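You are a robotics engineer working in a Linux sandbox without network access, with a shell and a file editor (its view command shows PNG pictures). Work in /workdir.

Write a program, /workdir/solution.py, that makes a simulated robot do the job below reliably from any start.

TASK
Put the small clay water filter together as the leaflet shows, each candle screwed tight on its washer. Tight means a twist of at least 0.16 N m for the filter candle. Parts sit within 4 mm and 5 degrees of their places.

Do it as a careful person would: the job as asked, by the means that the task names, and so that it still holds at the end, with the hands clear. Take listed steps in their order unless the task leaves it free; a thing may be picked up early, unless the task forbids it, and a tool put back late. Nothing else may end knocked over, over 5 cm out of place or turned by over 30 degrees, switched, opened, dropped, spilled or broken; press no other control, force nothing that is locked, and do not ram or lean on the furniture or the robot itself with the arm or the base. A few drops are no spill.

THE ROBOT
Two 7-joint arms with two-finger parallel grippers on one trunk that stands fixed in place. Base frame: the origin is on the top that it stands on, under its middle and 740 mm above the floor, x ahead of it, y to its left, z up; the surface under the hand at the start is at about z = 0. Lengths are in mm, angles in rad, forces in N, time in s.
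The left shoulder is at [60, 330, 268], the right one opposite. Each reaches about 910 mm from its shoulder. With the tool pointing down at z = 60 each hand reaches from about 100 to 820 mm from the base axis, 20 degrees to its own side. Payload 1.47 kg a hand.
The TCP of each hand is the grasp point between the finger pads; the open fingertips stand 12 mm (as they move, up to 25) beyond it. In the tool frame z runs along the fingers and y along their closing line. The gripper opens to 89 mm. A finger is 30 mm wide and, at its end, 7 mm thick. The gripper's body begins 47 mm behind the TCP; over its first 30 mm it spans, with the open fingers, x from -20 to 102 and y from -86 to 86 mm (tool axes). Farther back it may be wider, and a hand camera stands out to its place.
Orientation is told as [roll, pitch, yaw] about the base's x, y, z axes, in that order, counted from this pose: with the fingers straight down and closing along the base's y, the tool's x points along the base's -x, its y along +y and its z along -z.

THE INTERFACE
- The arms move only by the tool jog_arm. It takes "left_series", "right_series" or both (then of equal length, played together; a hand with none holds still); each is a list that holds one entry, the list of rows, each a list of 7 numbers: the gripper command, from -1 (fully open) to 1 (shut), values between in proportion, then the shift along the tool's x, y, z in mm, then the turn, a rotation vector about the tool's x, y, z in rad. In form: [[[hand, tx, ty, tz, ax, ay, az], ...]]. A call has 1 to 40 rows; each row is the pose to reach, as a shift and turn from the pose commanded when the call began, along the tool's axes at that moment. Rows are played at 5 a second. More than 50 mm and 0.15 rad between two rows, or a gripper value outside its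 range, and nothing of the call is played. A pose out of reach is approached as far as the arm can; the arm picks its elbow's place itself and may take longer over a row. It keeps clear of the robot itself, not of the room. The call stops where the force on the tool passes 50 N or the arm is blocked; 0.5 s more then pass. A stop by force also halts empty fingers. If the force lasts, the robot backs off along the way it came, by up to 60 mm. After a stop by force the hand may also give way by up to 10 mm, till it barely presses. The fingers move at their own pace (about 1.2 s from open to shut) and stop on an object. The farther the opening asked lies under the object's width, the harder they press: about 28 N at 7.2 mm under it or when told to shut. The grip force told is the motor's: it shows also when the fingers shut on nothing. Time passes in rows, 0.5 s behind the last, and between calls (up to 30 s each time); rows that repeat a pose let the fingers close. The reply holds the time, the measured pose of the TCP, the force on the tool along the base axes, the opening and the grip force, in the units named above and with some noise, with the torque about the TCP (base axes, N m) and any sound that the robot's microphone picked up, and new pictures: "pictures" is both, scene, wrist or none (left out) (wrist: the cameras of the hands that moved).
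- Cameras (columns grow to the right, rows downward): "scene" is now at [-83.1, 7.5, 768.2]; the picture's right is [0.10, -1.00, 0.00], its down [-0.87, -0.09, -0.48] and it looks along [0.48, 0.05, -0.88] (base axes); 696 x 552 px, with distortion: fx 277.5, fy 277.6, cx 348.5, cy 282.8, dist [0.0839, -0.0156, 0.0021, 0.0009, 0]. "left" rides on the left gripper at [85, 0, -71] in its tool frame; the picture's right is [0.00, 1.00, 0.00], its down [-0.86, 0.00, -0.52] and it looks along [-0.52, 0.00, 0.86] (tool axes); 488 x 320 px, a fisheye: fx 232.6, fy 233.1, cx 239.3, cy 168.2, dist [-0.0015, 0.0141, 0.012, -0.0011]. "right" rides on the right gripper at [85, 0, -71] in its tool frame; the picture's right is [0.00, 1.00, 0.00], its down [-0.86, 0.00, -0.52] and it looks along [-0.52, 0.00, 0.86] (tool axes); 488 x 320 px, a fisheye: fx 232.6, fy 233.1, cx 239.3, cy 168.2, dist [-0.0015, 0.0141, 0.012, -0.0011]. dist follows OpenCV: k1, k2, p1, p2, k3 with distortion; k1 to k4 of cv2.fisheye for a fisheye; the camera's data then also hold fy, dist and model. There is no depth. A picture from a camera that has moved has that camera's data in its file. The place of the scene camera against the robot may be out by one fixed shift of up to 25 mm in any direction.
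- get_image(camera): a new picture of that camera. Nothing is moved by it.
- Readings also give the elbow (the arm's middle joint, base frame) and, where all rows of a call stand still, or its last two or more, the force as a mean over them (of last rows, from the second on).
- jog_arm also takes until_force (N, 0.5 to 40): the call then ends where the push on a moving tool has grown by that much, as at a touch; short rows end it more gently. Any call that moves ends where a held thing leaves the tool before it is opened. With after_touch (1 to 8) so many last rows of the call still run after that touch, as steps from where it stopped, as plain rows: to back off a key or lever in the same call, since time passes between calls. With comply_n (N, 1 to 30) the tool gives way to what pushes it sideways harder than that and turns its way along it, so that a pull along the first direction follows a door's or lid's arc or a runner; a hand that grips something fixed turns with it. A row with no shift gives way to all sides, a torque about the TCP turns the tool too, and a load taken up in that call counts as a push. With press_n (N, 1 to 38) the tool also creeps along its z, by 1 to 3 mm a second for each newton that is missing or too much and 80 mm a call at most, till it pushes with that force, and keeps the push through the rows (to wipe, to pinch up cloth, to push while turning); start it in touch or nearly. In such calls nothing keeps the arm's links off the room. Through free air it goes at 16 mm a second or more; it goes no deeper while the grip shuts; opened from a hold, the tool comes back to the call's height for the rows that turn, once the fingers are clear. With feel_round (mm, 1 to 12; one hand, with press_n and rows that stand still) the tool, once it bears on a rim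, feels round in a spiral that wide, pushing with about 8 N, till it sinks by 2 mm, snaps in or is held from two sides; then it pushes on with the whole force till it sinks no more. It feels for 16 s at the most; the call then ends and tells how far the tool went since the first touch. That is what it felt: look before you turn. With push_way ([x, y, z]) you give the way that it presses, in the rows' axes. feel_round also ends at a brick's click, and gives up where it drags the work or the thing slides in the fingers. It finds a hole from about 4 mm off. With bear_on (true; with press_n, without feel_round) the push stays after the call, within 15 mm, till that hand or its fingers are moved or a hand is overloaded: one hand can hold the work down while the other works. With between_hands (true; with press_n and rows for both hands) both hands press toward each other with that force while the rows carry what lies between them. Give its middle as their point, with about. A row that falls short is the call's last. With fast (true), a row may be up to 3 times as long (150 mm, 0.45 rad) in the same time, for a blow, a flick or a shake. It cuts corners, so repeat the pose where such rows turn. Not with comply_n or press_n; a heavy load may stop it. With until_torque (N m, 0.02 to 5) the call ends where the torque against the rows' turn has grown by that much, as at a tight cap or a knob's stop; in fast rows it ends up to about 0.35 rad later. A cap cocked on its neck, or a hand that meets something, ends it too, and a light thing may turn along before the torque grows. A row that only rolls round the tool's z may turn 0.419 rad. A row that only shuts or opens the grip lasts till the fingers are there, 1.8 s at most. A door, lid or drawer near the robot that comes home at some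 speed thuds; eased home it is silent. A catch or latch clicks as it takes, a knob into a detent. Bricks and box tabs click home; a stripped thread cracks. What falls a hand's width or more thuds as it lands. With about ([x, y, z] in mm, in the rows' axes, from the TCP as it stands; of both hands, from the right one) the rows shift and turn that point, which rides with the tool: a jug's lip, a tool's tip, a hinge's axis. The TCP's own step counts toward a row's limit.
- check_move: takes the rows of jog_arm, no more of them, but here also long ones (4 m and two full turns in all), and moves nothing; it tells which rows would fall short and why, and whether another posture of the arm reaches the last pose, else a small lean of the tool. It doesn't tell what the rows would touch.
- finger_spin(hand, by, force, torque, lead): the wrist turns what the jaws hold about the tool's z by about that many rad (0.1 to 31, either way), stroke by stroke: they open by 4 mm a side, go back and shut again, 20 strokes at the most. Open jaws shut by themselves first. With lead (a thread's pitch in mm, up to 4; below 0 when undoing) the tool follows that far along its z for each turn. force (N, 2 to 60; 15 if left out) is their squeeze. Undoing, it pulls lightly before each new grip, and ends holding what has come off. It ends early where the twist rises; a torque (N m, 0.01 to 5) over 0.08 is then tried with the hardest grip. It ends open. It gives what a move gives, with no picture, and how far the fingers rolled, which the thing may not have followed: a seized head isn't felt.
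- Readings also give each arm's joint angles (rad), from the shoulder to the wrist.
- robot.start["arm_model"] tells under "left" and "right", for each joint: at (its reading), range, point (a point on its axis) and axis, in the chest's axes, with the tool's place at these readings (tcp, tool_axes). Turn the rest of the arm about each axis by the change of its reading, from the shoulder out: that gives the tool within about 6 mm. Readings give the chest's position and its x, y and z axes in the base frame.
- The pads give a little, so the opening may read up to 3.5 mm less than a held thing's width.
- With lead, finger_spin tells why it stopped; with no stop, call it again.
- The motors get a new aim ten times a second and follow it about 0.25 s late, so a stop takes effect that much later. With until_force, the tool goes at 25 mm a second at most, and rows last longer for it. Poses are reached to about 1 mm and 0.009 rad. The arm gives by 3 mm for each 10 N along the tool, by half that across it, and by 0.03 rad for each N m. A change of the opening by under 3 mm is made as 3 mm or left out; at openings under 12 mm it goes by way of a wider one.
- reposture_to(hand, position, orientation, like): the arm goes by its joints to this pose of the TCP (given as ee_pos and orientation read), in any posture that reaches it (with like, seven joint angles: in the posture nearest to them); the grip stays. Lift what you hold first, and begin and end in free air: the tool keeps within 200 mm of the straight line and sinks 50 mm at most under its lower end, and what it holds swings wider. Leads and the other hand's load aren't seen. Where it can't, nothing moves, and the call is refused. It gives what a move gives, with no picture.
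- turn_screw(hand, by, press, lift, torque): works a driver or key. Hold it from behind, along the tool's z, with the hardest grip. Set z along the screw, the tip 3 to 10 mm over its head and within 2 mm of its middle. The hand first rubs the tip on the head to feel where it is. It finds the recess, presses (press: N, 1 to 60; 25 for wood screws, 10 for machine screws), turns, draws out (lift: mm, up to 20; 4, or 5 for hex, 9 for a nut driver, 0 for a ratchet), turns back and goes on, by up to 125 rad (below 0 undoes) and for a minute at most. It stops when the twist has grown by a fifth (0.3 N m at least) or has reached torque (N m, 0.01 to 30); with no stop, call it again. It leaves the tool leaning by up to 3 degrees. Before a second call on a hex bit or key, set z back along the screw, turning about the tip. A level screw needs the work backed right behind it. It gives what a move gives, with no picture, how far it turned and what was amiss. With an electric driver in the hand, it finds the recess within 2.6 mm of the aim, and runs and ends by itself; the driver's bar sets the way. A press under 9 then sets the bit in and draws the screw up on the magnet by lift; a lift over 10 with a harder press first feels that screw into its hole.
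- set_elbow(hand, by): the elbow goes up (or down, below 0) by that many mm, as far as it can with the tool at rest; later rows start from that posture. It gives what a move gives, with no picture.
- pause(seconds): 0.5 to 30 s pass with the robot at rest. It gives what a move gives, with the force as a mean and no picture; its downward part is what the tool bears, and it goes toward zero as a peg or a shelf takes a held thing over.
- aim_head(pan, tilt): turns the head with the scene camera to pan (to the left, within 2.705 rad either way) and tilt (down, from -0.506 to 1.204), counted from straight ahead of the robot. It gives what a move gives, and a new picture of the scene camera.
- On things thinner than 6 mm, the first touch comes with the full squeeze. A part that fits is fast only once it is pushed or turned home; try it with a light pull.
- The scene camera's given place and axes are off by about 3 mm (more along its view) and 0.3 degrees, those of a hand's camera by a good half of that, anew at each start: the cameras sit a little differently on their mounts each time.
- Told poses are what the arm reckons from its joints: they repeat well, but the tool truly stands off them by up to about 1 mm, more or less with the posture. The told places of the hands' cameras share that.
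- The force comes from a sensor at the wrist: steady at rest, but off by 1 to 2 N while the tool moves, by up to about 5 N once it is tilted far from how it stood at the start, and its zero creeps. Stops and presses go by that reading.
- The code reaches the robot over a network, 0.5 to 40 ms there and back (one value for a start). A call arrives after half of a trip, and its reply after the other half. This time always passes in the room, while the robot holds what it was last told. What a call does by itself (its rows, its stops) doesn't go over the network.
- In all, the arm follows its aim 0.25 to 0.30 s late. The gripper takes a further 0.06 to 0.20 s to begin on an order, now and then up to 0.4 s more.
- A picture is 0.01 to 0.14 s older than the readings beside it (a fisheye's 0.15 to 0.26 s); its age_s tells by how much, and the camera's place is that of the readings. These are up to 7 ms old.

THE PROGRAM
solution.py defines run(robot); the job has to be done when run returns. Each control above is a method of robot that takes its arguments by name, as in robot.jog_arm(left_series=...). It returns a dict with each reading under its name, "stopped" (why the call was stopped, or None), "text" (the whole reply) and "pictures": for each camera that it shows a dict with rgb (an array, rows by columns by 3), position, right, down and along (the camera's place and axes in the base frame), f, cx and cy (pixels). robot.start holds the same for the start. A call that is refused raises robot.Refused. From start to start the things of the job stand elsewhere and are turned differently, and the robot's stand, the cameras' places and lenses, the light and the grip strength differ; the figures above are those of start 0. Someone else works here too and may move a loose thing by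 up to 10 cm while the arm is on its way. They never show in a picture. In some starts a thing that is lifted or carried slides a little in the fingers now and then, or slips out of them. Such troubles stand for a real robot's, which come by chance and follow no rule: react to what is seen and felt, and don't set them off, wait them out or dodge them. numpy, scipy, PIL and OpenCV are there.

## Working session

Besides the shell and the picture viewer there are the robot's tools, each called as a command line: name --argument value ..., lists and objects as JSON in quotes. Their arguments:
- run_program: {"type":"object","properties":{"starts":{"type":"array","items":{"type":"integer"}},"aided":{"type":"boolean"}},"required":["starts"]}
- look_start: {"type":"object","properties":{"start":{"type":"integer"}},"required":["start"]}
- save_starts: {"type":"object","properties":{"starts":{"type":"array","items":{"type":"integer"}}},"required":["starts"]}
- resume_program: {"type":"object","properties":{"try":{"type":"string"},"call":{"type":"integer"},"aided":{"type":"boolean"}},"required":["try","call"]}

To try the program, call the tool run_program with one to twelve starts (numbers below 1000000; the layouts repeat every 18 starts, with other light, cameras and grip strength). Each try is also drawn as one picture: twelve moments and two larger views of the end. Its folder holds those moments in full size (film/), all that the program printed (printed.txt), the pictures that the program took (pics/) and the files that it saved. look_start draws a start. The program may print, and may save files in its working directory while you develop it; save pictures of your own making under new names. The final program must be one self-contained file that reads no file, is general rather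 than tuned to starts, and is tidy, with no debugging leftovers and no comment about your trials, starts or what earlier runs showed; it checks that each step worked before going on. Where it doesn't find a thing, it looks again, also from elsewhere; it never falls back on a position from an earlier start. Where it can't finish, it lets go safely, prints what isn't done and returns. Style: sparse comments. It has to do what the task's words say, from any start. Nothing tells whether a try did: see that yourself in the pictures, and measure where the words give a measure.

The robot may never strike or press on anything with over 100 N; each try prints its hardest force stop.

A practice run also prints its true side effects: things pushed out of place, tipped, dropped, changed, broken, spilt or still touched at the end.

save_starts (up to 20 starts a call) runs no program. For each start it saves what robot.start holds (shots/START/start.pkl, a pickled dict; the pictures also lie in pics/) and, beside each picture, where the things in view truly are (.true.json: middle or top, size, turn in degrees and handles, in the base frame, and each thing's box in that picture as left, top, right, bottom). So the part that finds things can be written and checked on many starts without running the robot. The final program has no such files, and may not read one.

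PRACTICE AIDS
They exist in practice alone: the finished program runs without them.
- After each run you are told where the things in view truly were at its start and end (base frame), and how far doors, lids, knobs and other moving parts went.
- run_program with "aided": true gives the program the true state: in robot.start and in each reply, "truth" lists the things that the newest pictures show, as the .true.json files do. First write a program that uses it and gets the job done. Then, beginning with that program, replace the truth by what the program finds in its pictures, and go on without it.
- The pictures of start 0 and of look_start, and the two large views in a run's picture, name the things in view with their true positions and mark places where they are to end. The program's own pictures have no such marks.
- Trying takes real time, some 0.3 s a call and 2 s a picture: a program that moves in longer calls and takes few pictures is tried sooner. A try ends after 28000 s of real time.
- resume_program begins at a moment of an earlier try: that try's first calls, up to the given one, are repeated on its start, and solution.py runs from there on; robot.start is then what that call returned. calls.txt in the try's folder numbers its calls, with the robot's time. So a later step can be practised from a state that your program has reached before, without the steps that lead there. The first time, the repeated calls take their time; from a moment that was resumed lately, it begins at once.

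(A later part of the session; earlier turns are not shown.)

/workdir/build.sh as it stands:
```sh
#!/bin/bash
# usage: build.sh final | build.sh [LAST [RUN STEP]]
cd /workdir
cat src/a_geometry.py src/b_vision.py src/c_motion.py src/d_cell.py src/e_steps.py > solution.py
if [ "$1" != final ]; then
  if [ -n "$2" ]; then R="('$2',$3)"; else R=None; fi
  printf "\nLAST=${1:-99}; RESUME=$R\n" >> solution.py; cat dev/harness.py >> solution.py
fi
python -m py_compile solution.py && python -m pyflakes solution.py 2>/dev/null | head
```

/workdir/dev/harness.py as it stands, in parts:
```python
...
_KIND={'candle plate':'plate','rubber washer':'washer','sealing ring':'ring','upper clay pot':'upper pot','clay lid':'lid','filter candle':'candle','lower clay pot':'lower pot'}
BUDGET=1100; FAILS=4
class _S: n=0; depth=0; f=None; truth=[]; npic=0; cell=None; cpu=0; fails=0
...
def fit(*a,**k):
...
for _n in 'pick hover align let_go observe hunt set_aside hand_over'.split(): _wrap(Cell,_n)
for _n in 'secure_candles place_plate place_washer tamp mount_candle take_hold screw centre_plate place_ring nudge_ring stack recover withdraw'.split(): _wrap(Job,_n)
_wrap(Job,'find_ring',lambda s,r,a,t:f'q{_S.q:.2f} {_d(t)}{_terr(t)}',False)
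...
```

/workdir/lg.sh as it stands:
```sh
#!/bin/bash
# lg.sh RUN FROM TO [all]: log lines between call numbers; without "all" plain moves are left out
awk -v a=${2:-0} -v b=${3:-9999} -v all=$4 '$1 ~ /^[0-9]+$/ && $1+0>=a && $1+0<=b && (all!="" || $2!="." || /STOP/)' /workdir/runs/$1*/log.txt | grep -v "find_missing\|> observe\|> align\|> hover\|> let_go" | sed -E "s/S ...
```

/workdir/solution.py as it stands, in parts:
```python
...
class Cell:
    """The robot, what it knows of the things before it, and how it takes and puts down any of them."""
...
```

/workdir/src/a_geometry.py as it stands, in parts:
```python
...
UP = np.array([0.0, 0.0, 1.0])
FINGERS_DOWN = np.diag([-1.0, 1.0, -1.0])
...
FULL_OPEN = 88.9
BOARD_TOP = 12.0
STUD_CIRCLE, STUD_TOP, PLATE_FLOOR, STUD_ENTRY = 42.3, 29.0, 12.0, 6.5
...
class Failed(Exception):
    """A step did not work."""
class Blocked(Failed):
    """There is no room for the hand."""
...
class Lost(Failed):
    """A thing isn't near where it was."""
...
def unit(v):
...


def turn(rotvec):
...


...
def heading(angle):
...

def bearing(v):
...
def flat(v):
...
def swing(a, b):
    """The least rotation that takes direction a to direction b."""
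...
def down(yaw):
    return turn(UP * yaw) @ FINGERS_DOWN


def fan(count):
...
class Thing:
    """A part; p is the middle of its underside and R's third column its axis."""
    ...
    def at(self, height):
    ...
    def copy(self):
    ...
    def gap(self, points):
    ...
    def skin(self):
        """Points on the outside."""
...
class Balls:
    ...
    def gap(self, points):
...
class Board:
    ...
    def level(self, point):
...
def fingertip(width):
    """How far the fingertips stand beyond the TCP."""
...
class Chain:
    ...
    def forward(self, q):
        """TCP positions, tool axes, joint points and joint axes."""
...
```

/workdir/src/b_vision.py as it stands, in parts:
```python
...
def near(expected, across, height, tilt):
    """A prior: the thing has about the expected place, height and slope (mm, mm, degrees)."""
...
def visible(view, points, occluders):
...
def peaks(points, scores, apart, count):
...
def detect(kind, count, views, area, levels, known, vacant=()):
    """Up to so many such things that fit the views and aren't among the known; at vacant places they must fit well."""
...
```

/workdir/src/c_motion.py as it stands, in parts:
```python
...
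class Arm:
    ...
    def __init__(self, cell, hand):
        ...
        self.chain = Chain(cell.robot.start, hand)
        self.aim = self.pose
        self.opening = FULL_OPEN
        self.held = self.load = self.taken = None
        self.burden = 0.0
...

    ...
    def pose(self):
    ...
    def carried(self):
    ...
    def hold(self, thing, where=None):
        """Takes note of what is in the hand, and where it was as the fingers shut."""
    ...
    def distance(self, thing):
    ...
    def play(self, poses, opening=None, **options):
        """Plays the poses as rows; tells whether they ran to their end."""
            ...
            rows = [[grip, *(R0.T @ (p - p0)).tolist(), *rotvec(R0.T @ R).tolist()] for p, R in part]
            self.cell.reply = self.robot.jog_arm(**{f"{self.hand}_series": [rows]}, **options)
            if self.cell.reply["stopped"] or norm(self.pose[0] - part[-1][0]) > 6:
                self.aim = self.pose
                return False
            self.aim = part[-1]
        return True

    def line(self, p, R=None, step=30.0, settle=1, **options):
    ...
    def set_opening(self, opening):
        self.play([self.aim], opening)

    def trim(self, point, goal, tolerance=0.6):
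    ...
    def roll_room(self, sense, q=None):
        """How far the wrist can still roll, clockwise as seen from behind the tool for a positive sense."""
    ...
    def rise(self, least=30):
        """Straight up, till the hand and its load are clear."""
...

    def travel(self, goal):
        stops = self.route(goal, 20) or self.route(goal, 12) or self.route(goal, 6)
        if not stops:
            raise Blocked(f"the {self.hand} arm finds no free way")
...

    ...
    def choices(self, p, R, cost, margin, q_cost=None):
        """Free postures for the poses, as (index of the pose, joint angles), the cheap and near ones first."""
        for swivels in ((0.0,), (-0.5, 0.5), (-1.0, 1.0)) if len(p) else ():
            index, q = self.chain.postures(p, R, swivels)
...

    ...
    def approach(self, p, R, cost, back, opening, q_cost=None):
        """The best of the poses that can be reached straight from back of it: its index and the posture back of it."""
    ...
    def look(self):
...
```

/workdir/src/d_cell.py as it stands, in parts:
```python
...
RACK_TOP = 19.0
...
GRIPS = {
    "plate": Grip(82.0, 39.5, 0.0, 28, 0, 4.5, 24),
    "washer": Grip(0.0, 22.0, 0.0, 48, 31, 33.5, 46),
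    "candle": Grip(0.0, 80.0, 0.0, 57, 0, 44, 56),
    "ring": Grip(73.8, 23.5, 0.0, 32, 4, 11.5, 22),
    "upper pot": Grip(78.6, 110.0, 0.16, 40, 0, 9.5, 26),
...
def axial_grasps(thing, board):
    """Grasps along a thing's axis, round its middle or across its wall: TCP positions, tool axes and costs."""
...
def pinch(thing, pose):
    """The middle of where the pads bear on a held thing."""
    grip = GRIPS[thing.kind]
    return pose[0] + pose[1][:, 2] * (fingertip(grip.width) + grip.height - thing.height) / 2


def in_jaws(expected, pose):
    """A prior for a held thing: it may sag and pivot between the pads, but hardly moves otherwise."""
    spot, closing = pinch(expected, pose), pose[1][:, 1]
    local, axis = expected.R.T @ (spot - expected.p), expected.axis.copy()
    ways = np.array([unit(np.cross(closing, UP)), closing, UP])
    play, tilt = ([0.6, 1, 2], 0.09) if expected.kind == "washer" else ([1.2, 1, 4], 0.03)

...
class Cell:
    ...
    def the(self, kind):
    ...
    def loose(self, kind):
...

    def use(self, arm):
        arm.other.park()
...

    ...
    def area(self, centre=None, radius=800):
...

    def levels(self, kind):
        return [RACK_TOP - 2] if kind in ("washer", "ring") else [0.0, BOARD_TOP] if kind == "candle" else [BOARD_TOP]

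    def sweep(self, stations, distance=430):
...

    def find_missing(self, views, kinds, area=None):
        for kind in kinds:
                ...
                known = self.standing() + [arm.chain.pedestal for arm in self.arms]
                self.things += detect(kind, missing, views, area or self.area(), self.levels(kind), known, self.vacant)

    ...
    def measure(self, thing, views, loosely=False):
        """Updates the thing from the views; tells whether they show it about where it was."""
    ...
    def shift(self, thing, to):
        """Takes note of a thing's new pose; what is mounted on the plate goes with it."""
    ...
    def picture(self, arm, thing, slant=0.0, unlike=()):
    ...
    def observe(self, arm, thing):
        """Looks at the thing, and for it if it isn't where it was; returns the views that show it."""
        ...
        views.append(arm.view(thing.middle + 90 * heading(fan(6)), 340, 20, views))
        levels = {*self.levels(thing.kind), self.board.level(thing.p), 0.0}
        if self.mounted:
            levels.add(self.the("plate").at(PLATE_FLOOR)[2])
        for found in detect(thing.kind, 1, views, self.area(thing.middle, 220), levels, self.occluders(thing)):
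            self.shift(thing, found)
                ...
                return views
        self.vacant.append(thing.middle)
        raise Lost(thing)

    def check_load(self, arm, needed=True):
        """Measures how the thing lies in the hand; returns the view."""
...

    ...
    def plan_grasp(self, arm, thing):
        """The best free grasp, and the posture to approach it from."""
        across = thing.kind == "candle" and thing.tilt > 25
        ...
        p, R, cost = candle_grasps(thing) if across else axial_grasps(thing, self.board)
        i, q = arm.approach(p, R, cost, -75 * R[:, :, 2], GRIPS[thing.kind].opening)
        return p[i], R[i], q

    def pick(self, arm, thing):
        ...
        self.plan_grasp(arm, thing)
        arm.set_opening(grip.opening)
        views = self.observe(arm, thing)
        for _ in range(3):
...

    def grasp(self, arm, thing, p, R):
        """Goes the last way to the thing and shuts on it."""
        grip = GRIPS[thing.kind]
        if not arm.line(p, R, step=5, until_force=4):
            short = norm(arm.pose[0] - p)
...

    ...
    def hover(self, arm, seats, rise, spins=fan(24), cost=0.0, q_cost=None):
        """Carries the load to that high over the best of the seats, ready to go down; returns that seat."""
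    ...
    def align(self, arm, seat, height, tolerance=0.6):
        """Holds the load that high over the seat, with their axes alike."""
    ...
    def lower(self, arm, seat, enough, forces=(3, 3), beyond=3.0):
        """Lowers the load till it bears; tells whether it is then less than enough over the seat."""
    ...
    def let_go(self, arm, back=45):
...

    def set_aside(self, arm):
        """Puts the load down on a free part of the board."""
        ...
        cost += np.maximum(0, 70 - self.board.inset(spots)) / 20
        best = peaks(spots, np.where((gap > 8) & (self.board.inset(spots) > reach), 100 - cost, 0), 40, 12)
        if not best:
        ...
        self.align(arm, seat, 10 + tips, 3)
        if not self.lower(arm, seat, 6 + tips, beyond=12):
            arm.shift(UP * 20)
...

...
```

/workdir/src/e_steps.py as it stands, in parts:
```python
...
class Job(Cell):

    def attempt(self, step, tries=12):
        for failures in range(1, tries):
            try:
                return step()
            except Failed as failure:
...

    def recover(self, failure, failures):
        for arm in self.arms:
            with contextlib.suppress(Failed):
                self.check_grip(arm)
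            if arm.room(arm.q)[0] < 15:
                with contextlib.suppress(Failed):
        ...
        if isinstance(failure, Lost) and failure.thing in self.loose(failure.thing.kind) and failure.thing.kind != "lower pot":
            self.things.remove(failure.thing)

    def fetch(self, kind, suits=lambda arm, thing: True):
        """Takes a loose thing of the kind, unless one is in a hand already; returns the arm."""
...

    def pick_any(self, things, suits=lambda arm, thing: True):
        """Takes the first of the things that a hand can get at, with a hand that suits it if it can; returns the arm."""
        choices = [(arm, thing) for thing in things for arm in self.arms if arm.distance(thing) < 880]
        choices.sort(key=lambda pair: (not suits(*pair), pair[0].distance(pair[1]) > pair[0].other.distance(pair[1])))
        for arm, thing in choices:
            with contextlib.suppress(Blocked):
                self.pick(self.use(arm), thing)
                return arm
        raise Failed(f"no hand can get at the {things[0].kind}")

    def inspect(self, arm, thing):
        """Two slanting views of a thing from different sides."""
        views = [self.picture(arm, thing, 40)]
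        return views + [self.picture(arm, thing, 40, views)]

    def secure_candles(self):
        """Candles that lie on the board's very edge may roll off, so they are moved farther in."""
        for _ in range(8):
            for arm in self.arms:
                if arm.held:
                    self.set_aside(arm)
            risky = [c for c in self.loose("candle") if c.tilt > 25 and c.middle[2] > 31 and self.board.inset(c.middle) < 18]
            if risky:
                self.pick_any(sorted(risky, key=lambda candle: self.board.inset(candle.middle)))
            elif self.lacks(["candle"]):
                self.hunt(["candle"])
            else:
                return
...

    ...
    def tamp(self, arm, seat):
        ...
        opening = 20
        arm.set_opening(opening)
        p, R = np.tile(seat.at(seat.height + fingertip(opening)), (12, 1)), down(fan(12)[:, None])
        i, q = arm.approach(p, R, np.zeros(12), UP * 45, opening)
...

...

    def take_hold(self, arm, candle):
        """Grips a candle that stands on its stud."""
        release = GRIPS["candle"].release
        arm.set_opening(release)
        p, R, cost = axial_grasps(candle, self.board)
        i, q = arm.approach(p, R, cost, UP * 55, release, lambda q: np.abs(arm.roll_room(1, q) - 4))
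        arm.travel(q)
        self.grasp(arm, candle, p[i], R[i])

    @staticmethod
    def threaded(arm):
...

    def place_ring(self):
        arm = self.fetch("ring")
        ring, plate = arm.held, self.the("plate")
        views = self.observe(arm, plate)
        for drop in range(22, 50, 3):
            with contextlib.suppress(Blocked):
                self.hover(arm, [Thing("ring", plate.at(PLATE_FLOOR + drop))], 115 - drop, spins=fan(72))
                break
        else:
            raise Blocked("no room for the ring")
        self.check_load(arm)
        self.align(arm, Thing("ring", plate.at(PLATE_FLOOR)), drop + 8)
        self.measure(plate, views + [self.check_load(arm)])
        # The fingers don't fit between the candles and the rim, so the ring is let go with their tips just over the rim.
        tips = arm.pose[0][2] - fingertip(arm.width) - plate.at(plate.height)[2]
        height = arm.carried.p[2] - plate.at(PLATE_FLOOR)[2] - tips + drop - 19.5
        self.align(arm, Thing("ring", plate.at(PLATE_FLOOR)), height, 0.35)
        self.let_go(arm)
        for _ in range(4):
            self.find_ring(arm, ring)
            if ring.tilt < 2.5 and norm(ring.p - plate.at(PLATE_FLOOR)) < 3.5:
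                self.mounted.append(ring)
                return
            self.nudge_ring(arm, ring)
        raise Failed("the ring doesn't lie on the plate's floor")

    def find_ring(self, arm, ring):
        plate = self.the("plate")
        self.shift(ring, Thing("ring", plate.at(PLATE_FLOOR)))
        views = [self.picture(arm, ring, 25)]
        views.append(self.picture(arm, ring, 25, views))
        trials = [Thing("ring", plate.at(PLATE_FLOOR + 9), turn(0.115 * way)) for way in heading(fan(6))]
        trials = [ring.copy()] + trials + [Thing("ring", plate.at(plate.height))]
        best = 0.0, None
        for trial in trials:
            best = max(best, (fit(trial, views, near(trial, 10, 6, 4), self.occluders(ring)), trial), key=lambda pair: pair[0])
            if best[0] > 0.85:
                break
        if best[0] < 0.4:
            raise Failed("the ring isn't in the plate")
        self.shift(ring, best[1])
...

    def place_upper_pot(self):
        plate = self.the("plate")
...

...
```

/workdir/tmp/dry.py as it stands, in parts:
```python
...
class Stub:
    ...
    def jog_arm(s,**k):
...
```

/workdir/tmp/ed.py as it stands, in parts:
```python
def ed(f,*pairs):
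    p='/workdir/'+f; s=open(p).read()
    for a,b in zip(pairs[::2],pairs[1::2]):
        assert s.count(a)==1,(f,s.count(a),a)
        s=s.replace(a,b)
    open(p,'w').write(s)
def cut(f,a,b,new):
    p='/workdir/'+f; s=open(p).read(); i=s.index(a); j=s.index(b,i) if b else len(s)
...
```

```bash
cd /workdir && python - <<'E'
import sys; sys.path.insert(0,'tmp')
from ed import ed,cut
cut('src/e_steps.py','    def pick_any(','    def inspect(','''    def pick_any(self, things, suits=lambda arm, thing: True):
        """Takes the first of the things that a hand can get at, with a hand that suits it if it can; returns the arm."""
        for remedy in (self.look_again, self.make_room, None):
            choices = [(arm, thing) for thing in things for arm in self.arms if arm.distance(thing) < 880]
            choices.sort(key=lambda pair: (not suits(*pair), pair[0] is not self.nearer(pair[1])))
            for arm, thing in choices:
                with contextlib.suppress(Blocked):
                    self.pick(self.use(arm), thing)
                    return arm
            if remedy:
                remedy(things[0])
        raise Failed(f"no hand can get at the {things[0].kind}")

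    def look_again(self, thing):
        arm = self.use(self.nearer(thing))
        for each in [thing] + self.neighbours(thing, 90):
            self.observe(arm, each)

    def make_room(self, thing):
        """Moves away the loose thing that crowds this one most."""
        for other in self.neighbours(thing, 90):
            for arm in sorted(self.arms, key=lambda a: a.distance(other)):
                with contextlib.suppress(Blocked):
                    self.pick(self.use(arm), other)
                    return self.set_aside(arm, away_from=thing)

''')
ed('src/e_steps.py',
'''    def take_hold(self, arm, candle):
        """Grips a candle that stands on its stud."""
        release = GRIPS["candle"].release
        arm.set_opening(release)
        p, R, cost = axial_grasps(candle, self.board)
        i, q = arm.approach(p, R, cost, UP * 55, release, lambda q: np.abs(arm.roll_room(1, q) - 4))
        arm.travel(q)
        self.grasp(arm, candle, p[i], R[i])

''','',
'''    def secure_candles(self):''','''    def take_hold(self, arm, thing):
        """Grips a thing that stands in its place."""
        release = GRIPS[thing.kind].release
        arm.set_opening(release)
        p, R, cost = axial_grasps(thing, self.board)
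        i, q = arm.approach(p, R, cost, -55 * R[:, :, 2], release, lambda q: np.abs(arm.roll_room(1, q) - 4))
        arm.travel(q)
        self.grasp(arm, thing, p[i], R[i])

    def secure_candles(self):''')
cut('src/e_steps.py','    def place_ring(self):','    def place_upper_pot(','''    def place_ring(self):
        plate = self.the("plate")
        inside = [ring for ring in self.loose("ring") if norm(ring.p - plate.at(PLATE_FLOOR)) < 40
                  and all(ring is not arm.held for arm in self.arms)]
        ring = inside[0] if inside else self.lay_ring()
        for _ in range(3):
            self.find_ring(self.use(self.nearer(ring)), ring)
            if ring.tilt < 3.3 and norm(ring.p - plate.at(PLATE_FLOOR + 2)) < 4:
                self.shift(ring, Thing("ring", flat(ring.p) + UP * plate.at(PLATE_FLOOR)[2]))
                self.mounted.append(ring)
                return
            self.nudge_ring(ring)
        raise Failed("the ring doesn't lie on the plate's floor")

    def lay_ring(self):
        """Lowers the ring over the candles and lets it go; returns it."""
        arm = self.fetch("ring")
        ring, plate = arm.held, self.the("plate")
        views = self.observe(arm, plate)
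        for drop in range(22, 50, 3):
            with contextlib.suppress(Blocked):
                self.hover(arm, [Thing("ring", plate.at(PLATE_FLOOR + drop))], 115 - drop, spins=fan(72))
                break
        else:
            raise Blocked("no room for the ring")
        self.check_load(arm)
        self.align(arm, Thing("ring", plate.at(PLATE_FLOOR)), drop + 8)
        self.measure(plate, views + [self.check_load(arm)])
        # The fingers don't fit between the candles and the rim, so the ring is let go with their tips just over the rim.
        tips = arm.pose[0][2] - fingertip(arm.width) - plate.at(plate.height)[2]
        height = arm.carried.p[2] - plate.at(PLATE_FLOOR)[2] - tips + drop - 19.5
        self.align(arm, Thing("ring", plate.at(PLATE_FLOOR)), height, 0.35)
        self.let_go(arm)
        return ring

    def find_ring(self, arm, ring):
        """Measures the ring in the plate by its inner edge, as the outer one lies in the rim's shadow."""
        plate = self.the("plate")
        self.shift(ring, Thing("ring", plate.at(PLATE_FLOOR)))
        views = [self.picture(arm, ring, 25)]
        views.append(self.picture(arm, ring, 25, views))
        trials = [Thing("ring", plate.at(PLATE_FLOOR + 9), turn(0.115 * way)) for way in heading(fan(6))]
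        best = 0.0, None
        for trial in [ring.copy()] + trials + [Thing("ring", plate.at(plate.height))]:
            quality = fit(trial, views, near(trial, 10, 6, 4), self.occluders(ring), within=ring.radius - 5)
            best = max(best, (quality, trial), key=lambda pair: pair[0])
            if best[0] > 0.85:
                break
        if best[0] < 0.5:
            raise Lost(ring)
        self.shift(ring, best[1])

    def nudge_ring(self, ring):
        """Pushes the side of the ring that hangs on the rim inward, with the tips of the shut fingers."""
        plate = self.the("plate")
        out = unit(flat(-ring.axis if ring.tilt > 3.3 else ring.p - plate.p))
        lean, quarter = np.transpose(list(itertools.product((0.0, 0.2, 0.4), range(4))))
        leaning = turn(np.cross(UP, out) * lean[:, None])
        R = leaning @ down((bearing(out) + quarter * np.pi / 2)[:, None])
        edge = plate.at(plate.height + 2) + out * (plate.radius + 7)
        p = edge + leaning @ out * np.where(quarter % 2, 7, 15)[:, None] - R[:, :, 2] * fingertip(0)
        for arm in sorted(self.arms, key=lambda a: a.distance(ring)):
            with contextlib.suppress(Blocked):
                self.use(arm).set_opening(0)
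                i, q = arm.approach(p, R, 3 * lean + 2 * (quarter != 2), UP * 60 + out * 10, 0)
                arm.travel(q)
                if arm.line(p[i], R[i], step=5, until_force=4):
                    arm.shift(-out * (plate.radius + 7 - ring.radius + 1), step=1, until_force=3)
                arm.shift(out * 8)
                arm.rise(50)
                return

    # ---- upper pot and lid

    def stack(self, kind, base, height, rise, entry):
        """Sets a thing of the kind on the base, whose rim stands entry over the seat."""
        arm = self.fetch(kind)
        thing, pot, before = arm.held, self.the("lower pot"), base.at(height)
        self.observe(arm, base)
        guesses_of_axis = [p for p in (base.p, before, pot.p) if norm(flat(p - base.p)) < 3]
        seat = Thing(kind, flat(np.mean(guesses_of_axis, 0)) + UP * base.at(height)[2])
        self.hover(arm, [seat], rise)
        self.check_load(arm)
        if rise > entry + 40:
            self.align(arm, seat, rise - 5)
            self.align(arm, seat, entry + 8)
            self.check_load(arm)
        self.set_down(arm, seat, entry + 4)
        for tries_left in (2, 1, 0):
            views = self.inspect(arm, thing)
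            if not self.measure(thing, views, loosely=True):
                raise Failed(f"the {kind} isn't in its place")
            if thing.tilt > 3 or norm(thing.p - seat.p) > 5.5:
                raise Failed(f"the {kind} sits askew")
            self.shift(thing, Thing(kind, flat(thing.middle) + UP * seat.p[2]))
            if not self.measure(pot, views) or norm(flat(pot.middle - thing.p)) < 2 or not tries_left:
                break
            seat = Thing(kind, flat(pot.middle) + UP * seat.p[2])
            self.take_hold(arm, thing)
            arm.hold(thing)
            arm.shift(UP * 3, step=2)
            self.set_down(arm, seat, 3)
        self.mounted.append(thing)

    def set_down(self, arm, seat, height):
        thing = arm.held
        self.align(arm, seat, height)
        if not self.lower(arm, seat, 3.5, forces=(4, 4), beyond=9):
            arm.shift(UP * 25)
            raise Failed(f"the {thing.kind} doesn't go home")
        self.let_go(arm)
        self.shift(thing, seat)

''')
ed('src/d_cell.py',
'''    def use(self, arm):''','''    def neighbours(self, thing, within):
        """The large loose things near this one, the nearest first."""
        gaps = {o: o.gap(thing.skin()).min() - o.height / 3 for kind in ("upper pot", "lid", "plate") for o in self.loose(kind)}
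        return sorted((o for o in gaps if o is not thing and gaps[o] < within), key=gaps.get)

    def nearer(self, thing):
        return min(self.arms, key=lambda arm: arm.distance(thing))

    def use(self, arm):''',
'''    def check_load(self, arm, needed=True):''','''    def check_round(self, thing, view):
        """Takes note if the view shows that something near the thing has been moved."""
        for other in self.neighbours(thing, 140):
            occluders, trial = self.occluders(other), other.copy()
            if visible(view, other.skin(), occluders).mean() < 0.4:
                continue
            if fit(trial, [view], near(other, 30, 0.7, 0.4), occluders) > 0.6:
                found = [trial]
            else:
                found = detect(other.kind, 1, [view], self.area(other.middle, 130), [self.board.level(other.p)], occluders)
            if found and norm(found[0].middle - other.middle) > 6:
                self.shift(other, Thing(other.kind, found[0].p, swing(other.axis, found[0].axis) @ other.R))

    def check_load(self, arm, needed=True):''',
'''        """The best free grasp, and the posture to approach it from."""''','''        """The best free grasp, with the posture to approach it from and the opening."""''',
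'''        i, q = arm.approach(p, R, cost, -75 * R[:, :, 2], GRIPS[thing.kind].opening)
        return p[i], R[i], q
''','''        grip = GRIPS[thing.kind]
        for opening in (grip.opening, (grip.opening + grip.width) / 2):
            with contextlib.suppress(Blocked):
                i, q = arm.approach(p, R, cost, -75 * R[:, :, 2], opening)
                return p[i], R[i], q, opening
        raise Blocked(f"the {arm.hand} hand can't get at the {thing.kind}")
''',
'''        grip = GRIPS[thing.kind]
        self.plan_grasp(arm, thing)
        arm.set_opening(grip.opening)
        views = self.observe(arm, thing)
        for _ in range(3):
            p, R, q = self.plan_grasp(arm, thing)
            arm.travel(q)
            planned = thing.copy()
            views.append(arm.look())
''','''        arm.set_opening(self.plan_grasp(arm, thing)[3])
        views = self.observe(arm, thing)
        for _ in range(3):
            self.check_round(thing, views[-1])
            p, R, q, opening = self.plan_grasp(arm, thing)
            arm.set_opening(opening)
            arm.travel(q)
            planned = thing.copy()
            views.append(arm.look())
            self.check_round(thing, views[-1])
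''',
'''        """Goes the last way to the thing and shuts on it."""
        grip = GRIPS[thing.kind]
''','''        """Goes the last way to the thing and shuts on it."""
        grip, opening = GRIPS[thing.kind], arm.opening
''',
'''            arm.set_opening(grip.opening)
            arm.shift(-50 * R[:, 2])''','''            arm.set_opening(opening)
            arm.shift(-50 * R[:, 2])''',
'''    def set_aside(self, arm):''','''    def set_aside(self, arm, away_from=None):''',
'''        best = peaks(spots, np.where((gap''','''        if away_from:
            cost += np.maximum(0, 150 + reach - away_from.gap(spots)) / 8
        best = peaks(spots, np.where((gap''',
'''self.lower(arm, seat, 6 + tips, beyond=12)''','''self.lower(arm, seat, 9 + tips, beyond=12)''')
ed('src/c_motion.py',
'''        self.play([self.aim], opening)
''','''        if opening != self.opening:
            self.play([self.aim], opening)
''',
'''            self.cell.reply = self.robot.jog_arm(**{f"{self.hand}_series": [rows]}, **options)
''','''            try:
                self.cell.reply = self.robot.jog_arm(**{f"{self.hand}_series": [rows]}, **options)
            except self.robot.Refused as refusal:
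                raise Failed(f"the {self.hand} arm can't move so: {refusal}") from None
''')
ed('src/a_geometry.py','''    return turn(UP * yaw) @ FINGERS_DOWN''','''    return turn(UP * yaw) @ FINGERS_DOWN''')
E
grep -n 'set_opening' src/*.py; sed -i "s/'secure_candles place_plate/'look_again make_room lay_ring set_down secure_candles place_plate/" dev/harness.py; ./build.sh
```

```text
src/c_motion.py:117:    def set_opening(self, opening):
src/d_cell.py:323:        arm.set_opening(self.plan_grasp(arm, thing)[3])
src/d_cell.py:328:            arm.set_opening(opening)
src/d_cell.py:357:        arm.set_opening(grip.squeeze)
src/d_cell.py:359:            arm.set_opening(opening)
src/d_cell.py:371:        taker.set_opening(wide)
src/d_cell.py:378:        giver.set_opening(wide)
src/d_cell.py:422:        arm.set_opening(GRIPS[thing.kind].release)
src/e_steps.py:78:        arm.set_opening(release)
src/e_steps.py:158:        arm.set_opening(opening)
src/e_steps.py:284:        arm.set_opening(GRIPS["candle"].release)
src/e_steps.py:288:        arm.set_opening(0)
src/e_steps.py:314:            arm.set_opening(GRIPS["candle"].release)
src/e_steps.py:382:                self.use(arm).set_opening(0)
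```

```bash
cd /workdir && python - <<'E'
import sys; sys.path.insert(0,'tmp')
from ed import ed,cut
ed('src/c_motion.py',
'''        self.aim = self.pose
        self.opening = FULL_OPEN
''','''        self.aim = self.goal = self.pose
        self.opening, self.shunned = FULL_OPEN, []
''',
'''    def travel(self, goal):
''','''    def travel(self, goal):
        self.goal = tuple(x[0] for x in self.chain.forward(goal)[:2])
''',
'''        for swivels in ((0.0,), (-0.5, 0.5), (-1.0, 1.0)) if len(p) else ():''',
'''        for spot, axes in self.shunned:
            cost = cost + 5 * ((norm(p - spot, axis=1) < 40) & (np.sum(R * axes, (1, 2)) > 2.85))
        for swivels in ((0.0,), (-0.5, 0.5), (-1.0, 1.0)) if len(p) else ():''')
ed('src/e_steps.py',
'''    def attempt(self, step, tries=12):
''','''    def attempt(self, step, tries=12):
        for arm in self.arms:
            arm.shunned.clear()
''',
'''    def recover(self, failure, failures):
        for arm in self.arms:
''','''    def recover(self, failure, failures):
        """Gets the hands clear, and sees to it that the next try goes about it differently."""
        for arm in self.arms:
            arm.shunned.append(arm.goal)
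''')
ed('src/d_cell.py',
'''    def levels(self, kind):
        return [RACK_TOP - 2] if kind in ("washer", "ring") else [0.0, BOARD_TOP] if kind == "candle" else [BOARD_TOP]
''','''    def levels(self, kind, astray=False):
        """The heights that such a thing may rest at."""
        levels = {RACK_TOP - 2 if kind in ("washer", "ring") else BOARD_TOP}
        if astray or kind == "candle":
            levels |= {0.0, BOARD_TOP}
        if astray and self.mounted:
            levels.add(self.the("plate").at(PLATE_FLOOR)[2])
        return levels
''',
'''                self.things += detect(kind, missing, views, area or self.area(), self.levels(kind), known, self.vacant)''',
'''                levels = self.levels(kind, astray=bool(self.vacant))
                self.things += detect(kind, missing, views, self.area(), levels, known, self.vacant)''',
'''    def find_missing(self, views, kinds, area=None):''','''    def find_missing(self, views, kinds):''',
'''        levels = {*self.levels(thing.kind), self.board.level(thing.p), 0.0}
        if self.mounted:
            levels.add(self.the("plate").at(PLATE_FLOOR)[2])
''','''        levels = self.levels(thing.kind, astray=True)
''',
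'''        self.vacant.append(thing.middle)
        raise Lost(thing)''','''        raise Lost(thing)''')
ed('src/e_steps.py','''            self.things.remove(failure.thing)
''','''            self.things.remove(failure.thing)
            self.vacant.append(failure.thing.middle)
''')
E
./build.sh 12 037_start15 8; grep '####' runs/037_start15/log.txt | tail -3
```

```text
 291 #### step 7 call 291 cpu 32
 360 #### step 8 call 360 cpu 37
 367 #### end cpu 40
```

resume_program --try "037_start15" --call 360 --aided true

```text
start 15: the program ran to its end; ended at 962 s after 216 calls; force stops 0; side effects: none; picture: runs/038_start15/film.png
truly, at the start (base frame, mm): candle plate middle [117.0, -145.0, 27.0], turned 45.0 degrees; rubber washer middle [197.0, -327.0, 21.0], turned 45.0 degrees; rubber washer middle [236.0, -287.0, 21.0], turned 45.0 degrees; rubber washer middle [276.0, -247.0, 21.0], turned 45.0 degrees; sealing ring middle [325.0, -134.0, 23.0], turned 45.0 degrees; upper clay pot middle [598.0, 336.0, 71.0], turned 45.0 degrees; clay lid middle [587.0, 127.0, 35.0], turned 45.0 degrees; filter candle middle [803.0, 256.0, 34.0], turned -169.0 degrees; filter candle middle [703.0, 258.0, 34.0], turned 132.0 degrees; filter candle middle [429.0, 217.0, 34.0], turned 131.0 degrees; lower clay pot middle [393.0, 59.0, 85.0], turned 45.0 degrees; filter board middle [407.0, 46.0, 10.0], turned 45.0 degrees; filter leaflet middle [428.0, 466.0, 133.0], turned 45.0 degrees
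truly, at the end (base frame, mm): candle plate middle [372.0, 82.0, 164.0], turned -75.0 degrees; upper clay pot middle [371.0, 82.0, 225.0], turned 45.0 degrees; clay lid middle [371.0, 82.0, 299.0], turned 75.0 degrees; filter leaflet middle [428.0, 466.0, 133.0], turned 45.0 degrees
the ring slipped out of the hand; trying again
The filter is put together.
```

```bash
cd /workdir; grep '####\| ! \|look_again\|make_room\|set_aside\|set_down\|take_hold' runs/038_start15/log.txt | cut -c1-140; W=170 ./lg.sh 038_start15 $(grep '#### step 10' runs/038_start15/log.txt | awk '{print $1}') 9999 | grep -v 'approach\|twisting\|ease_out' | head -60
```

```text
 360 #### step 8 call 360 cpu 1
 436 #### step 9 call 436 cpu 5
 442  > take_hold R <candle [332.6 102.8 209.8] tilt 0.0>
 454 #### step 10 call 454 cpu 9
 467   ! observe Failed the ring slipped out of the hand
 467  ! lay_ring Failed the ring slipped out of the hand
 467 ! place_ring Failed the ring slipped out of the hand
 510 #### step 11 call 510 cpu 16
 534  > set_down L <upper pot [371.2  82.8 224.5] tilt 0.0> 17
 545 #### step 12 call 545 cpu 19
 565  > set_down L <lid [370.3  82.2 298. ] tilt 0.0> 12
 576 #### end cpu 23
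 454 = measure True q0.97 [v61,v62] <plate [371.3 83.2 164.] tilt 0.0> err[-0.7 1.2 0.] tt0 ty-75.0 yaw -105.3 []
 454 = measure True q0.77 [v61,v62] <lower pot [370.6 83.4 84.3] tilt 0.2> err[-0.9 1.1 -0.7] tt0 ty44.0
 454 #### step 10 call 454 cpu 9
 454 > place_ring
 454 > lay_ring
 454 > pick R <ring [325. -133.1 21.2] tilt 0.0>
 459 = measure True q0.92 [v63] <ring [325.4 -133.2 22.] tilt 0.0> err[0.4 0.8 -1.] tt0 ty45.0
 462 = measure True q0.93 [v63,v64] <ring [325.3 -133.2 23.1] tilt 0.3> err[0.3 0.8 0.1] tt0 ty45.0
 467 . rep r t817 [297.9 -169.1 242.1] w 4.0 g 0.1 F [0.1 -0.3 5.1] Mz 0.01 q7 1.34 STOP stopped (right hand): the held thing left the tool; the commanded pose 
 467 ! observe Failed the ring slipped out of the hand
 467 ! lay_ring Failed the ring slipped out of the hand
 467 ! place_ring Failed the ring slipped out of the hand
 467 > recover the ring slipped out of the hand 1
 467 > place_ring
 467 > lay_ring
 467 > pick R <ring [350.6 -116.6 14.2] tilt 0.0>
 471 = measure False q0.04 [v65] <ring [350.6 -116.6 14.2] tilt 0.0> err[37.6 49.4 -7.8] tt1 ty44.0
 471 = measure False q0.06 [v65] <ring [350.6 -116.6 14.2] tilt 0.0> err[37.6 49.4 -7.8] tt1 ty44.0
 480 = measure True q0.89 [v68] <ring [313.3 -164.7 23.1] tilt 0.9> err[0.3 1.3 1.1] tt1 ty44.0
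 483 = measure True q0.85 [v68,v69] <ring [313.1 -164.6 22.3] tilt 0.1> err[0.1 1.4 0.3] tt1 ty44.0
 491 = measure True q0.89 [v70] <plate [371.4 83.4 164.] tilt 0.0> err[-0.6 1.4 0.] tt0 ty-75.0 yaw -104.9 []
 494 = check_load q0.95/0.95 v71 mid [0.2 74. 19.8] axis [0.4 0.2 -57.3] err[-1.4 0.9 0.7] tt1 ty74.0
 497 = check_load q0.76/0.76 v72 mid [0.3 73.8 19.8] axis [0.6 0.1 -57.3] err[-1.5 0.5 0.2] tt0 ty74.0
 497 = measure True q0.85 [v70,v72] <plate [371.1 83.1 164.] tilt 0.0> err[-0.9 1.1 0.] tt0 ty-75.0 yaw -104.9 []
 510 = find_ring q0.95 <ring [372.9 83.6 165.] tilt 1.0> err[-0.1 0.6 1.] tt0 ty74.0
 510 #### step 11 call 510 cpu 16
 510 > stack upper pot <plate [371.1 83.1 164.] tilt 0.0> 17 112 13
 510 > pick L <upper pot [569.3 326. 70.3] tilt 0.1>
 514 = measure True q0.97 [v75] <upper pot [568.9 325.8 70.6] tilt 0.1> err[-0.1 -0.2 -0.4] tt0 ty45.0
 517 = measure True q0.97 [v75,v76] <upper pot [568.7 325.9 70.8] tilt 0.1> err[-0.3 -0.1 -0.2] tt0 ty45.0
 525 = measure True q0.79 [v77] <plate [371.8 81.8 164.] tilt 0.0> err[-0.2 -0.2 0.] tt0 ty-75.0 yaw -104.9 []
 528 = check_load q0.84/0.84 v78 mid [-0.5 85.9 37.3] axis [0.6 -9.9 -56.4] err[0.4 -0.7 0.5] tt0 ty45.0
 534 = check_load q0.65/0.65 v79 mid [-0.3 86.2 40.] axis [-0.2 -9.1 -56.6] err[-0.1 0.2 -2.3] tt1 ty45.0
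 534 > set_down L <upper pot [371.2 82.8 224.5] tilt 0.0> 17
 537 . jog l t910 [294.3 63. 276.1] w 7.6 g 27.9 F [0.5 0.2 -4.6] Mz 0.02 q7 2.53 force': 4} STOP 12
 537 = lower True off [-0.6 -0.1 -1.5]
 545 = measure True q0.87 [v80,v81] <upper pot [370.4 82.2 223.8] tilt 0.0> err[-0.6 0.2 -1.2] tt0 ty45.0
 545 = measure True q0.82 [v80,v81] <lower pot [371. 82.1 84.2] tilt 0.1> err[-0.4 -0.2 -0.8] tt0 ty44.0
 545 #### step 12 call 545 cpu 19
 545 > stack lid <upper pot [370.4 82.2 224.5] tilt 0.0> 109 45 8
 545 > pick L <lid [586.5 128.3 35.] tilt 0.0>
 550 = measure True q0.95 [v82] <lid [586.3 128. 35.] tilt 0.0> err[-0.7 1. 0.] tt0 ty45.0
 553 = measure True q0.98 [v82,v83] <lid [586.3 127.8 34.9] tilt 0.0> err[-0.7 0.8 -0.1] tt0 ty45.0
 562 = measure True q0.87 [v84] <upper pot [369.5 82.2 224.5] tilt 0.0> err[-1.5 0.2 -0.5] tt0 ty45.0
 565 = check_load q0.78/0.78 v85 mid [-0.3 0.5 30.] axis [0.1 -0.1 -57.3] err[-1.2 -0.1 -0.8] tt0 ty75.0
 565 > set_down L <lid [370.3 82.2 298.] tilt 0.0> 12
 567 . jog l t950 [370.8 81.9 328.1] w 32.0 g 28.0 F [0.5 -0.2 -1.2] Mz 0.01 q7 -0.11 force': 4} STOP 9
 567 = lower True off [-0.2 -0.4 0.1]
 575 = measure True q0.78 [v86,v87] <lid [371.2 82. 298.3] tilt 0.4> err[0.2 -0. -0.7] tt0 ty75.0
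 575 = measure True q0.82 [v86,v87] <lower pot [371.1 81.7 84.] tilt 0.0> err[-0.4 -0.6 -1.] tt0 ty44.0
 575 > withdraw
 576 #### end cpu 23
```

```bash
cd /workdir && tail -2 runs/038_start15/calls.txt; ./build.sh 12 038_start15 10; cat >> solution.py <<'E'
_al=Cell.align; _once=set()
def _tw(s,arm,seat,height,tol=0.6):
    k=seat.kind
    if k=='ring' and tol==0.35: seat=Thing(k,seat.p+[2.5,2.5,0])
    if k not in _once and (k=='upper pot' and height==17 or k=='lid' and height==12):
        _once.add(k); seat=Thing(k,seat.p+([2.4,0,0] if k=='upper pot' else [0,-3,0]))
    return _al(s,arm,seat,height,tol)
Cell.align=_tw
E
```

```text
573 959.4 s get_image
574 962.2 s reposture_to
```

resume_program --try "038_start15" --call 454 --aided true

```text
start 15: the program ran to its end; ended at 1032 s after 171 calls; force stops 0; side effects: none; picture: runs/039_start15/film.png
truly, at the start (base frame, mm): candle plate middle [117.0, -145.0, 27.0], turned 45.0 degrees; rubber washer middle [197.0, -327.0, 21.0], turned 45.0 degrees; rubber washer middle [236.0, -287.0, 21.0], turned 45.0 degrees; rubber washer middle [276.0, -247.0, 21.0], turned 45.0 degrees; sealing ring middle [325.0, -134.0, 23.0], turned 45.0 degrees; upper clay pot middle [598.0, 336.0, 71.0], turned 45.0 degrees; clay lid middle [587.0, 127.0, 35.0], turned 45.0 degrees; filter candle middle [803.0, 256.0, 34.0], turned -169.0 degrees; filter candle middle [703.0, 258.0, 34.0], turned 132.0 degrees; filter candle middle [429.0, 217.0, 34.0], turned 131.0 degrees; lower clay pot middle [393.0, 59.0, 85.0], turned 45.0 degrees; filter board middle [407.0, 46.0, 10.0], turned 45.0 degrees; filter leaflet middle [428.0, 466.0, 133.0], turned 45.0 degrees
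truly, at the end (base frame, mm): candle plate middle [373.0, 82.0, 164.0], turned -75.0 degrees; upper clay pot middle [372.0, 81.0, 225.0], turned 44.0 degrees; clay lid middle [373.0, 82.0, 299.0], turned -75.0 degrees; filter leaflet middle [428.0, 466.0, 133.0], turned 45.0 degrees
the ring met something on its way down; trying again
the ring met something on its way down; trying again
the lid doesn't go home; trying again
The filter is put together.
```

```bash
cd /workdir && grep REFUSED runs/038_start15/log.txt | cut -c1-300; W=170 ./lg.sh 039_start15 454 9999 | grep -v 'approach\|twisting\|ease_out' | head -90
```

```text
 374     . REFUSED STOP reposture_to it found no way there; nothing moved [439.2 -49.8 301.5] [ 0.4  0.3  0.   1.7 -2.1 -0.9  1.4] from [array([ 0.3,  0.6, -0. ,  1.4, -1.2,  0.2,  1.2]), array([-0.4, -0.7, -0. ,  2. , -0. ,  1.8,  0. ])]
 375     . REFUSED STOP reposture_to it found no way there; nothing moved [662.4 -54.9 332.6] [ 0.4  0.5 -0.   1.6 -1.6 -0.4  1.3] from [array([ 0.3,  0.6, -0. ,  1.4, -1.2,  0.2,  1.2]), array([-0.4, -0.7, -0. ,  2. , -0. ,  1.8,  0. ])]
 454 #### step 10 call 454 cpu 0
 454 > place_ring
 454 > lay_ring
 454 > pick R <ring [325. -133.1 21.2] tilt 0.0>
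 458 = measure True q0.91 [v63] <ring [325.2 -133.2 22.1] tilt 0.0> err[0.2 0.8 -0.9] tt0 ty45.0
 461 = measure True q0.93 [v63,v64] <ring [325.2 -133.3 22.9] tilt 0.2> err[0.2 0.7 -0.1] tt0 ty45.0
 469 = measure True q0.89 [v65] <plate [371.5 83.1 164.] tilt 0.0> err[-0.5 1.1 0.] tt0 ty-75.0 yaw -104.9 []
 472 = check_load q0.92/0.92 v66 mid [0.6 -73.9 16.1] axis [-0.1 -0.6 -57.3] err[-0.5 1.6 0.3] tt2 ty17.0
 475 = check_load q0.88/0.88 v67 mid [0.7 -73.3 15.] axis [0.3 -0.7 -57.3] err[-1.2 1.6 1.4] tt1 ty17.0
 475 = measure True q0.83 [v65,v67] <plate [371.3 83. 164.] tilt 0.0> err[-0.7 1. 0.] tt0 ty-75.0 yaw -104.9 []
 476 . jog r t828 [301.3 67.1 206.6] w 11.5 g 17.8 F [-0.7 -0.5 -0.2] Mz 0.0 q7 2.35 force': 5} STOP 2
 477 ! align Failed the ring met something on its way down
 477 ! lay_ring Failed the ring met something on its way down
 477 ! place_ring Failed the ring met something on its way down
 477 > recover the ring met something on its way down 1
 478 > place_ring
 478 > lay_ring
 482 = measure True q0.95 [v68] <plate [372.1 83.8 164.] tilt 0.0> err[-0.9 1.8 0.] tt0 ty-75.0 yaw -104.9 []
 485 = check_load q0.89/0.89 v69 mid [0.6 -74.2 16.4] axis [-0.2 -0.5 -57.3] err[-1.5 0.9 -0.1] tt1 ty137.0
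 491 = check_load q0.86/0.86 v70 mid [0.8 -73.4 15.] axis [0.2 -0.9 -57.3] err[-0.3 0.6 0.5] tt1 ty137.0
 491 = measure True q0.93 [v68,v70] <plate [372.1 83.1 164.] tilt 0.0> err[-0.9 1.1 0.] tt0 ty-75.0 yaw -104.9 []
 492 . jog r t849 [425.7 32.2 206.4] w 11.5 g 18.6 F [-0.4 -0.7 -0.3] Mz 0.0 q7 0.00 force': 5} STOP 2
 493 ! align Failed the ring met something on its way down
 493 ! lay_ring Failed the ring met something on its way down
 493 ! place_ring Failed the ring met something on its way down
 493 > recover the ring met something on its way down 2
 494 > place_ring
 494 > lay_ring
 497 = measure True q0.95 [v71] <plate [371.8 83.8 164.] tilt 0.0> err[-1.2 1.8 0.] tt0 ty-75.0 yaw -104.9 []
 500 = check_load q0.88/0.88 v72 mid [0.5 -74. 14.1] axis [-0.2 -0.7 -57.3] err[-0.8 0.6 -0.7] tt1 ty-104.0
 503 = check_load q0.84/0.84 v73 mid [0.8 -73.3 12.7] axis [0.3 -0.7 -57.3] err[-0.2 1.4 0.8] tt1 ty-104.0
 503 = measure True q0.95 [v71,v73] <plate [371.9 83.8 164.] tilt 0.0> err[-1.1 1.8 0.] tt0 ty-75.0 yaw -104.9 []
 515 = find_ring q0.85 <ring [374.4 85.5 174.1] tilt 6.4> err[0.4 -0.5 -0.9] tt8 ty-105.0
 515 > nudge_ring <ring [374.4 85.5 174.1] tilt 6.4>
 529 = find_ring q0.94 <ring [373. 83.6 164.3] tilt 1.0> err[-1. -0.4 0.3] tt0 ty-105.0
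 529 #### step 11 call 529 cpu 7
 529 > stack upper pot <plate [371.9 83.8 164.] tilt 0.0> 17 112 13
 529 > pick L <upper pot [569.3 326. 70.3] tilt 0.1>
 534 = measure True q0.97 [v78] <upper pot [569.4 325.6 70.4] tilt 0.1> err[0.4 -0.4 -0.6] tt0 ty45.0
 537 = measure True q0.96 [v78,v79] <upper pot [569.2 325.7 70.7] tilt 0.0> err[0.2 -0.3 -0.3] tt0 ty45.0
 544 = measure True q0.95 [v80] <plate [372.1 82.5 164.] tilt 0.0> err[-0.9 0.5 0.] tt0 ty-75.0 yaw -104.9 []
 547 = check_load q0.80/0.80 v81 mid [-0.5 85.9 37.7] axis [0.7 -9.9 -56.4] err[0.3 -0.4 0.4] tt0 ty45.0
 553 = check_load q0.68/0.68 v82 mid [-0.3 86.3 40.] axis [0.1 -9.2 -56.6] err[0.4 0. -1.8] tt1 ty45.0
 553 > set_down L <upper pot [371.6 83.3 224.5] tilt 0.0> 17
 556 . jog l t938 [297.3 62.6 276.4] w 7.6 g 27.8 F [0.9 -0.3 -4.8] Mz 0.02 q7 2.54 force': 4} STOP 11
 556 = lower True off [2. -0.2 -1.3]
 565 = measure True q0.90 [v83,v84] <upper pot [373.3 83. 223.8] tilt 0.3> err[0.3 0. -1.2] tt0 ty45.0
 565 = measure True q0.87 [v83,v84] <lower pot [371.3 81.6 84.2] tilt 0.1> err[-0.2 -0.7 -0.8] tt0 ty44.0
 565 > take_hold L <upper pot [373.3 83. 224.5] tilt 0.0>
 569 > set_down L <upper pot [371.3 81.6 224.5] tilt 0.0> 3
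 573 . jog l t966 [410.6 13.2 275.9] w 7.6 g 28.0 F [0.5 -0.2 0.5] Mz 0.0 q7 1.19 force': 4} STOP 5
 573 = lower True off [0.5 -0.6 -0.1]
 582 = measure True q0.92 [v85,v86] <upper pot [371.9 81.7 223.8] tilt 0.5> err[-0.1 0.7 -1.2] tt0 ty44.0
 582 = measure True q0.87 [v85,v86] <lower pot [371. 81.5 84.1] tilt 0.1> err[-0.5 -0.8 -0.9] tt0 ty44.0
 582 #### step 12 call 582 cpu 11
 582 > stack lid <upper pot [371.9 81.7 224.5] tilt 0.0> 109 45 8
 582 > pick L <lid [586.5 128.3 35.] tilt 0.0>
 587 = measure True q0.95 [v87] <lid [587. 127.1 35.] tilt 0.0> err[-0. 0.1 -0.] tt0 ty45.0
 590 = measure True q0.97 [v87,v88] <lid [586.9 127.1 34.8] tilt 0.1> err[-0.1 0.1 -0.2] tt0 ty45.0
 598 = measure True q0.81 [v89] <upper pot [371.6 79.9 224.5] tilt 0.0> err[-0.4 -1.1 -0.5] tt0 ty44.0
 601 = check_load q0.81/0.81 v90 mid [-0.4 0. 29.3] axis [0.5 -0.7 -57.3] err[-0.3 -0.7 -0.3] tt0 ty-15.0
 601 > set_down L <lid [371.5 81.1 298.] tilt 0.0> 12
 605 . jog l t1007 [372.4 78.1 334.5] w 32.0 g 27.6 F [0.3 0.7 -2.3] Mz 0.04 q7 1.46 force': 4} STOP 5
 606 . jog l t1009 [372.1 78.2 333.8] w 32.0 g 27.3 F [-0.4 0.5 -2.1] Mz 0.02 q7 1.46 force': 4} STOP 4
 606 = lower False off [0.3 -2.8 6.5]
 607 ! set_down Failed the lid doesn't go home
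 607 ! stack Failed the lid doesn't go home
 607 > recover the lid doesn't go home 1
 607 > stack lid <upper pot [371.6 79.9 224.5] tilt 0.0> 109 45 8
 610 = measure True q0.87 [v91] <upper pot [371.3 81.3 224.5] tilt 0.0> err[-0.7 0.3 -0.5] tt0 ty44.0
 613 = check_load q0.87/0.87 v92 mid [-0.5 0.4 29.7] axis [0.3 -0.3 -57.3] err[-0.7 0.3 -1.4] tt1 ty-75.0
 613 > set_down L <lid [371.4 80.9 298.] tilt 0.0> 12
 615 . jog l t1020 [372.1 81.7 328.] w 32.0 g 27.8 F [-0.2 -0.2 -1.4] Mz 0.02 q7 0.40 force': 4} STOP 9
 615 = lower True off [0.1 0.5 0.3]
 623 = measure True q0.76 [v93,v94] <lid [372.1 81.8 298.1] tilt 0.3> err[-0.9 -0.2 -0.9] tt0 ty-75.0
 623 = measure True q0.82 [v93,v94] <lower pot [370.8 82. 84.] tilt 0.1> err[-0.6 -0.3 -1.] tt0 ty44.0
 623 > withdraw
 625 #### end cpu 15
```

```bash
cd /workdir && sed -i 's/^BUDGET=1100; FAILS=4/BUDGET=1300; FAILS=7/' dev/harness.py && ./build.sh && cp -r src src_bak_039
```

```text
(no output)
```

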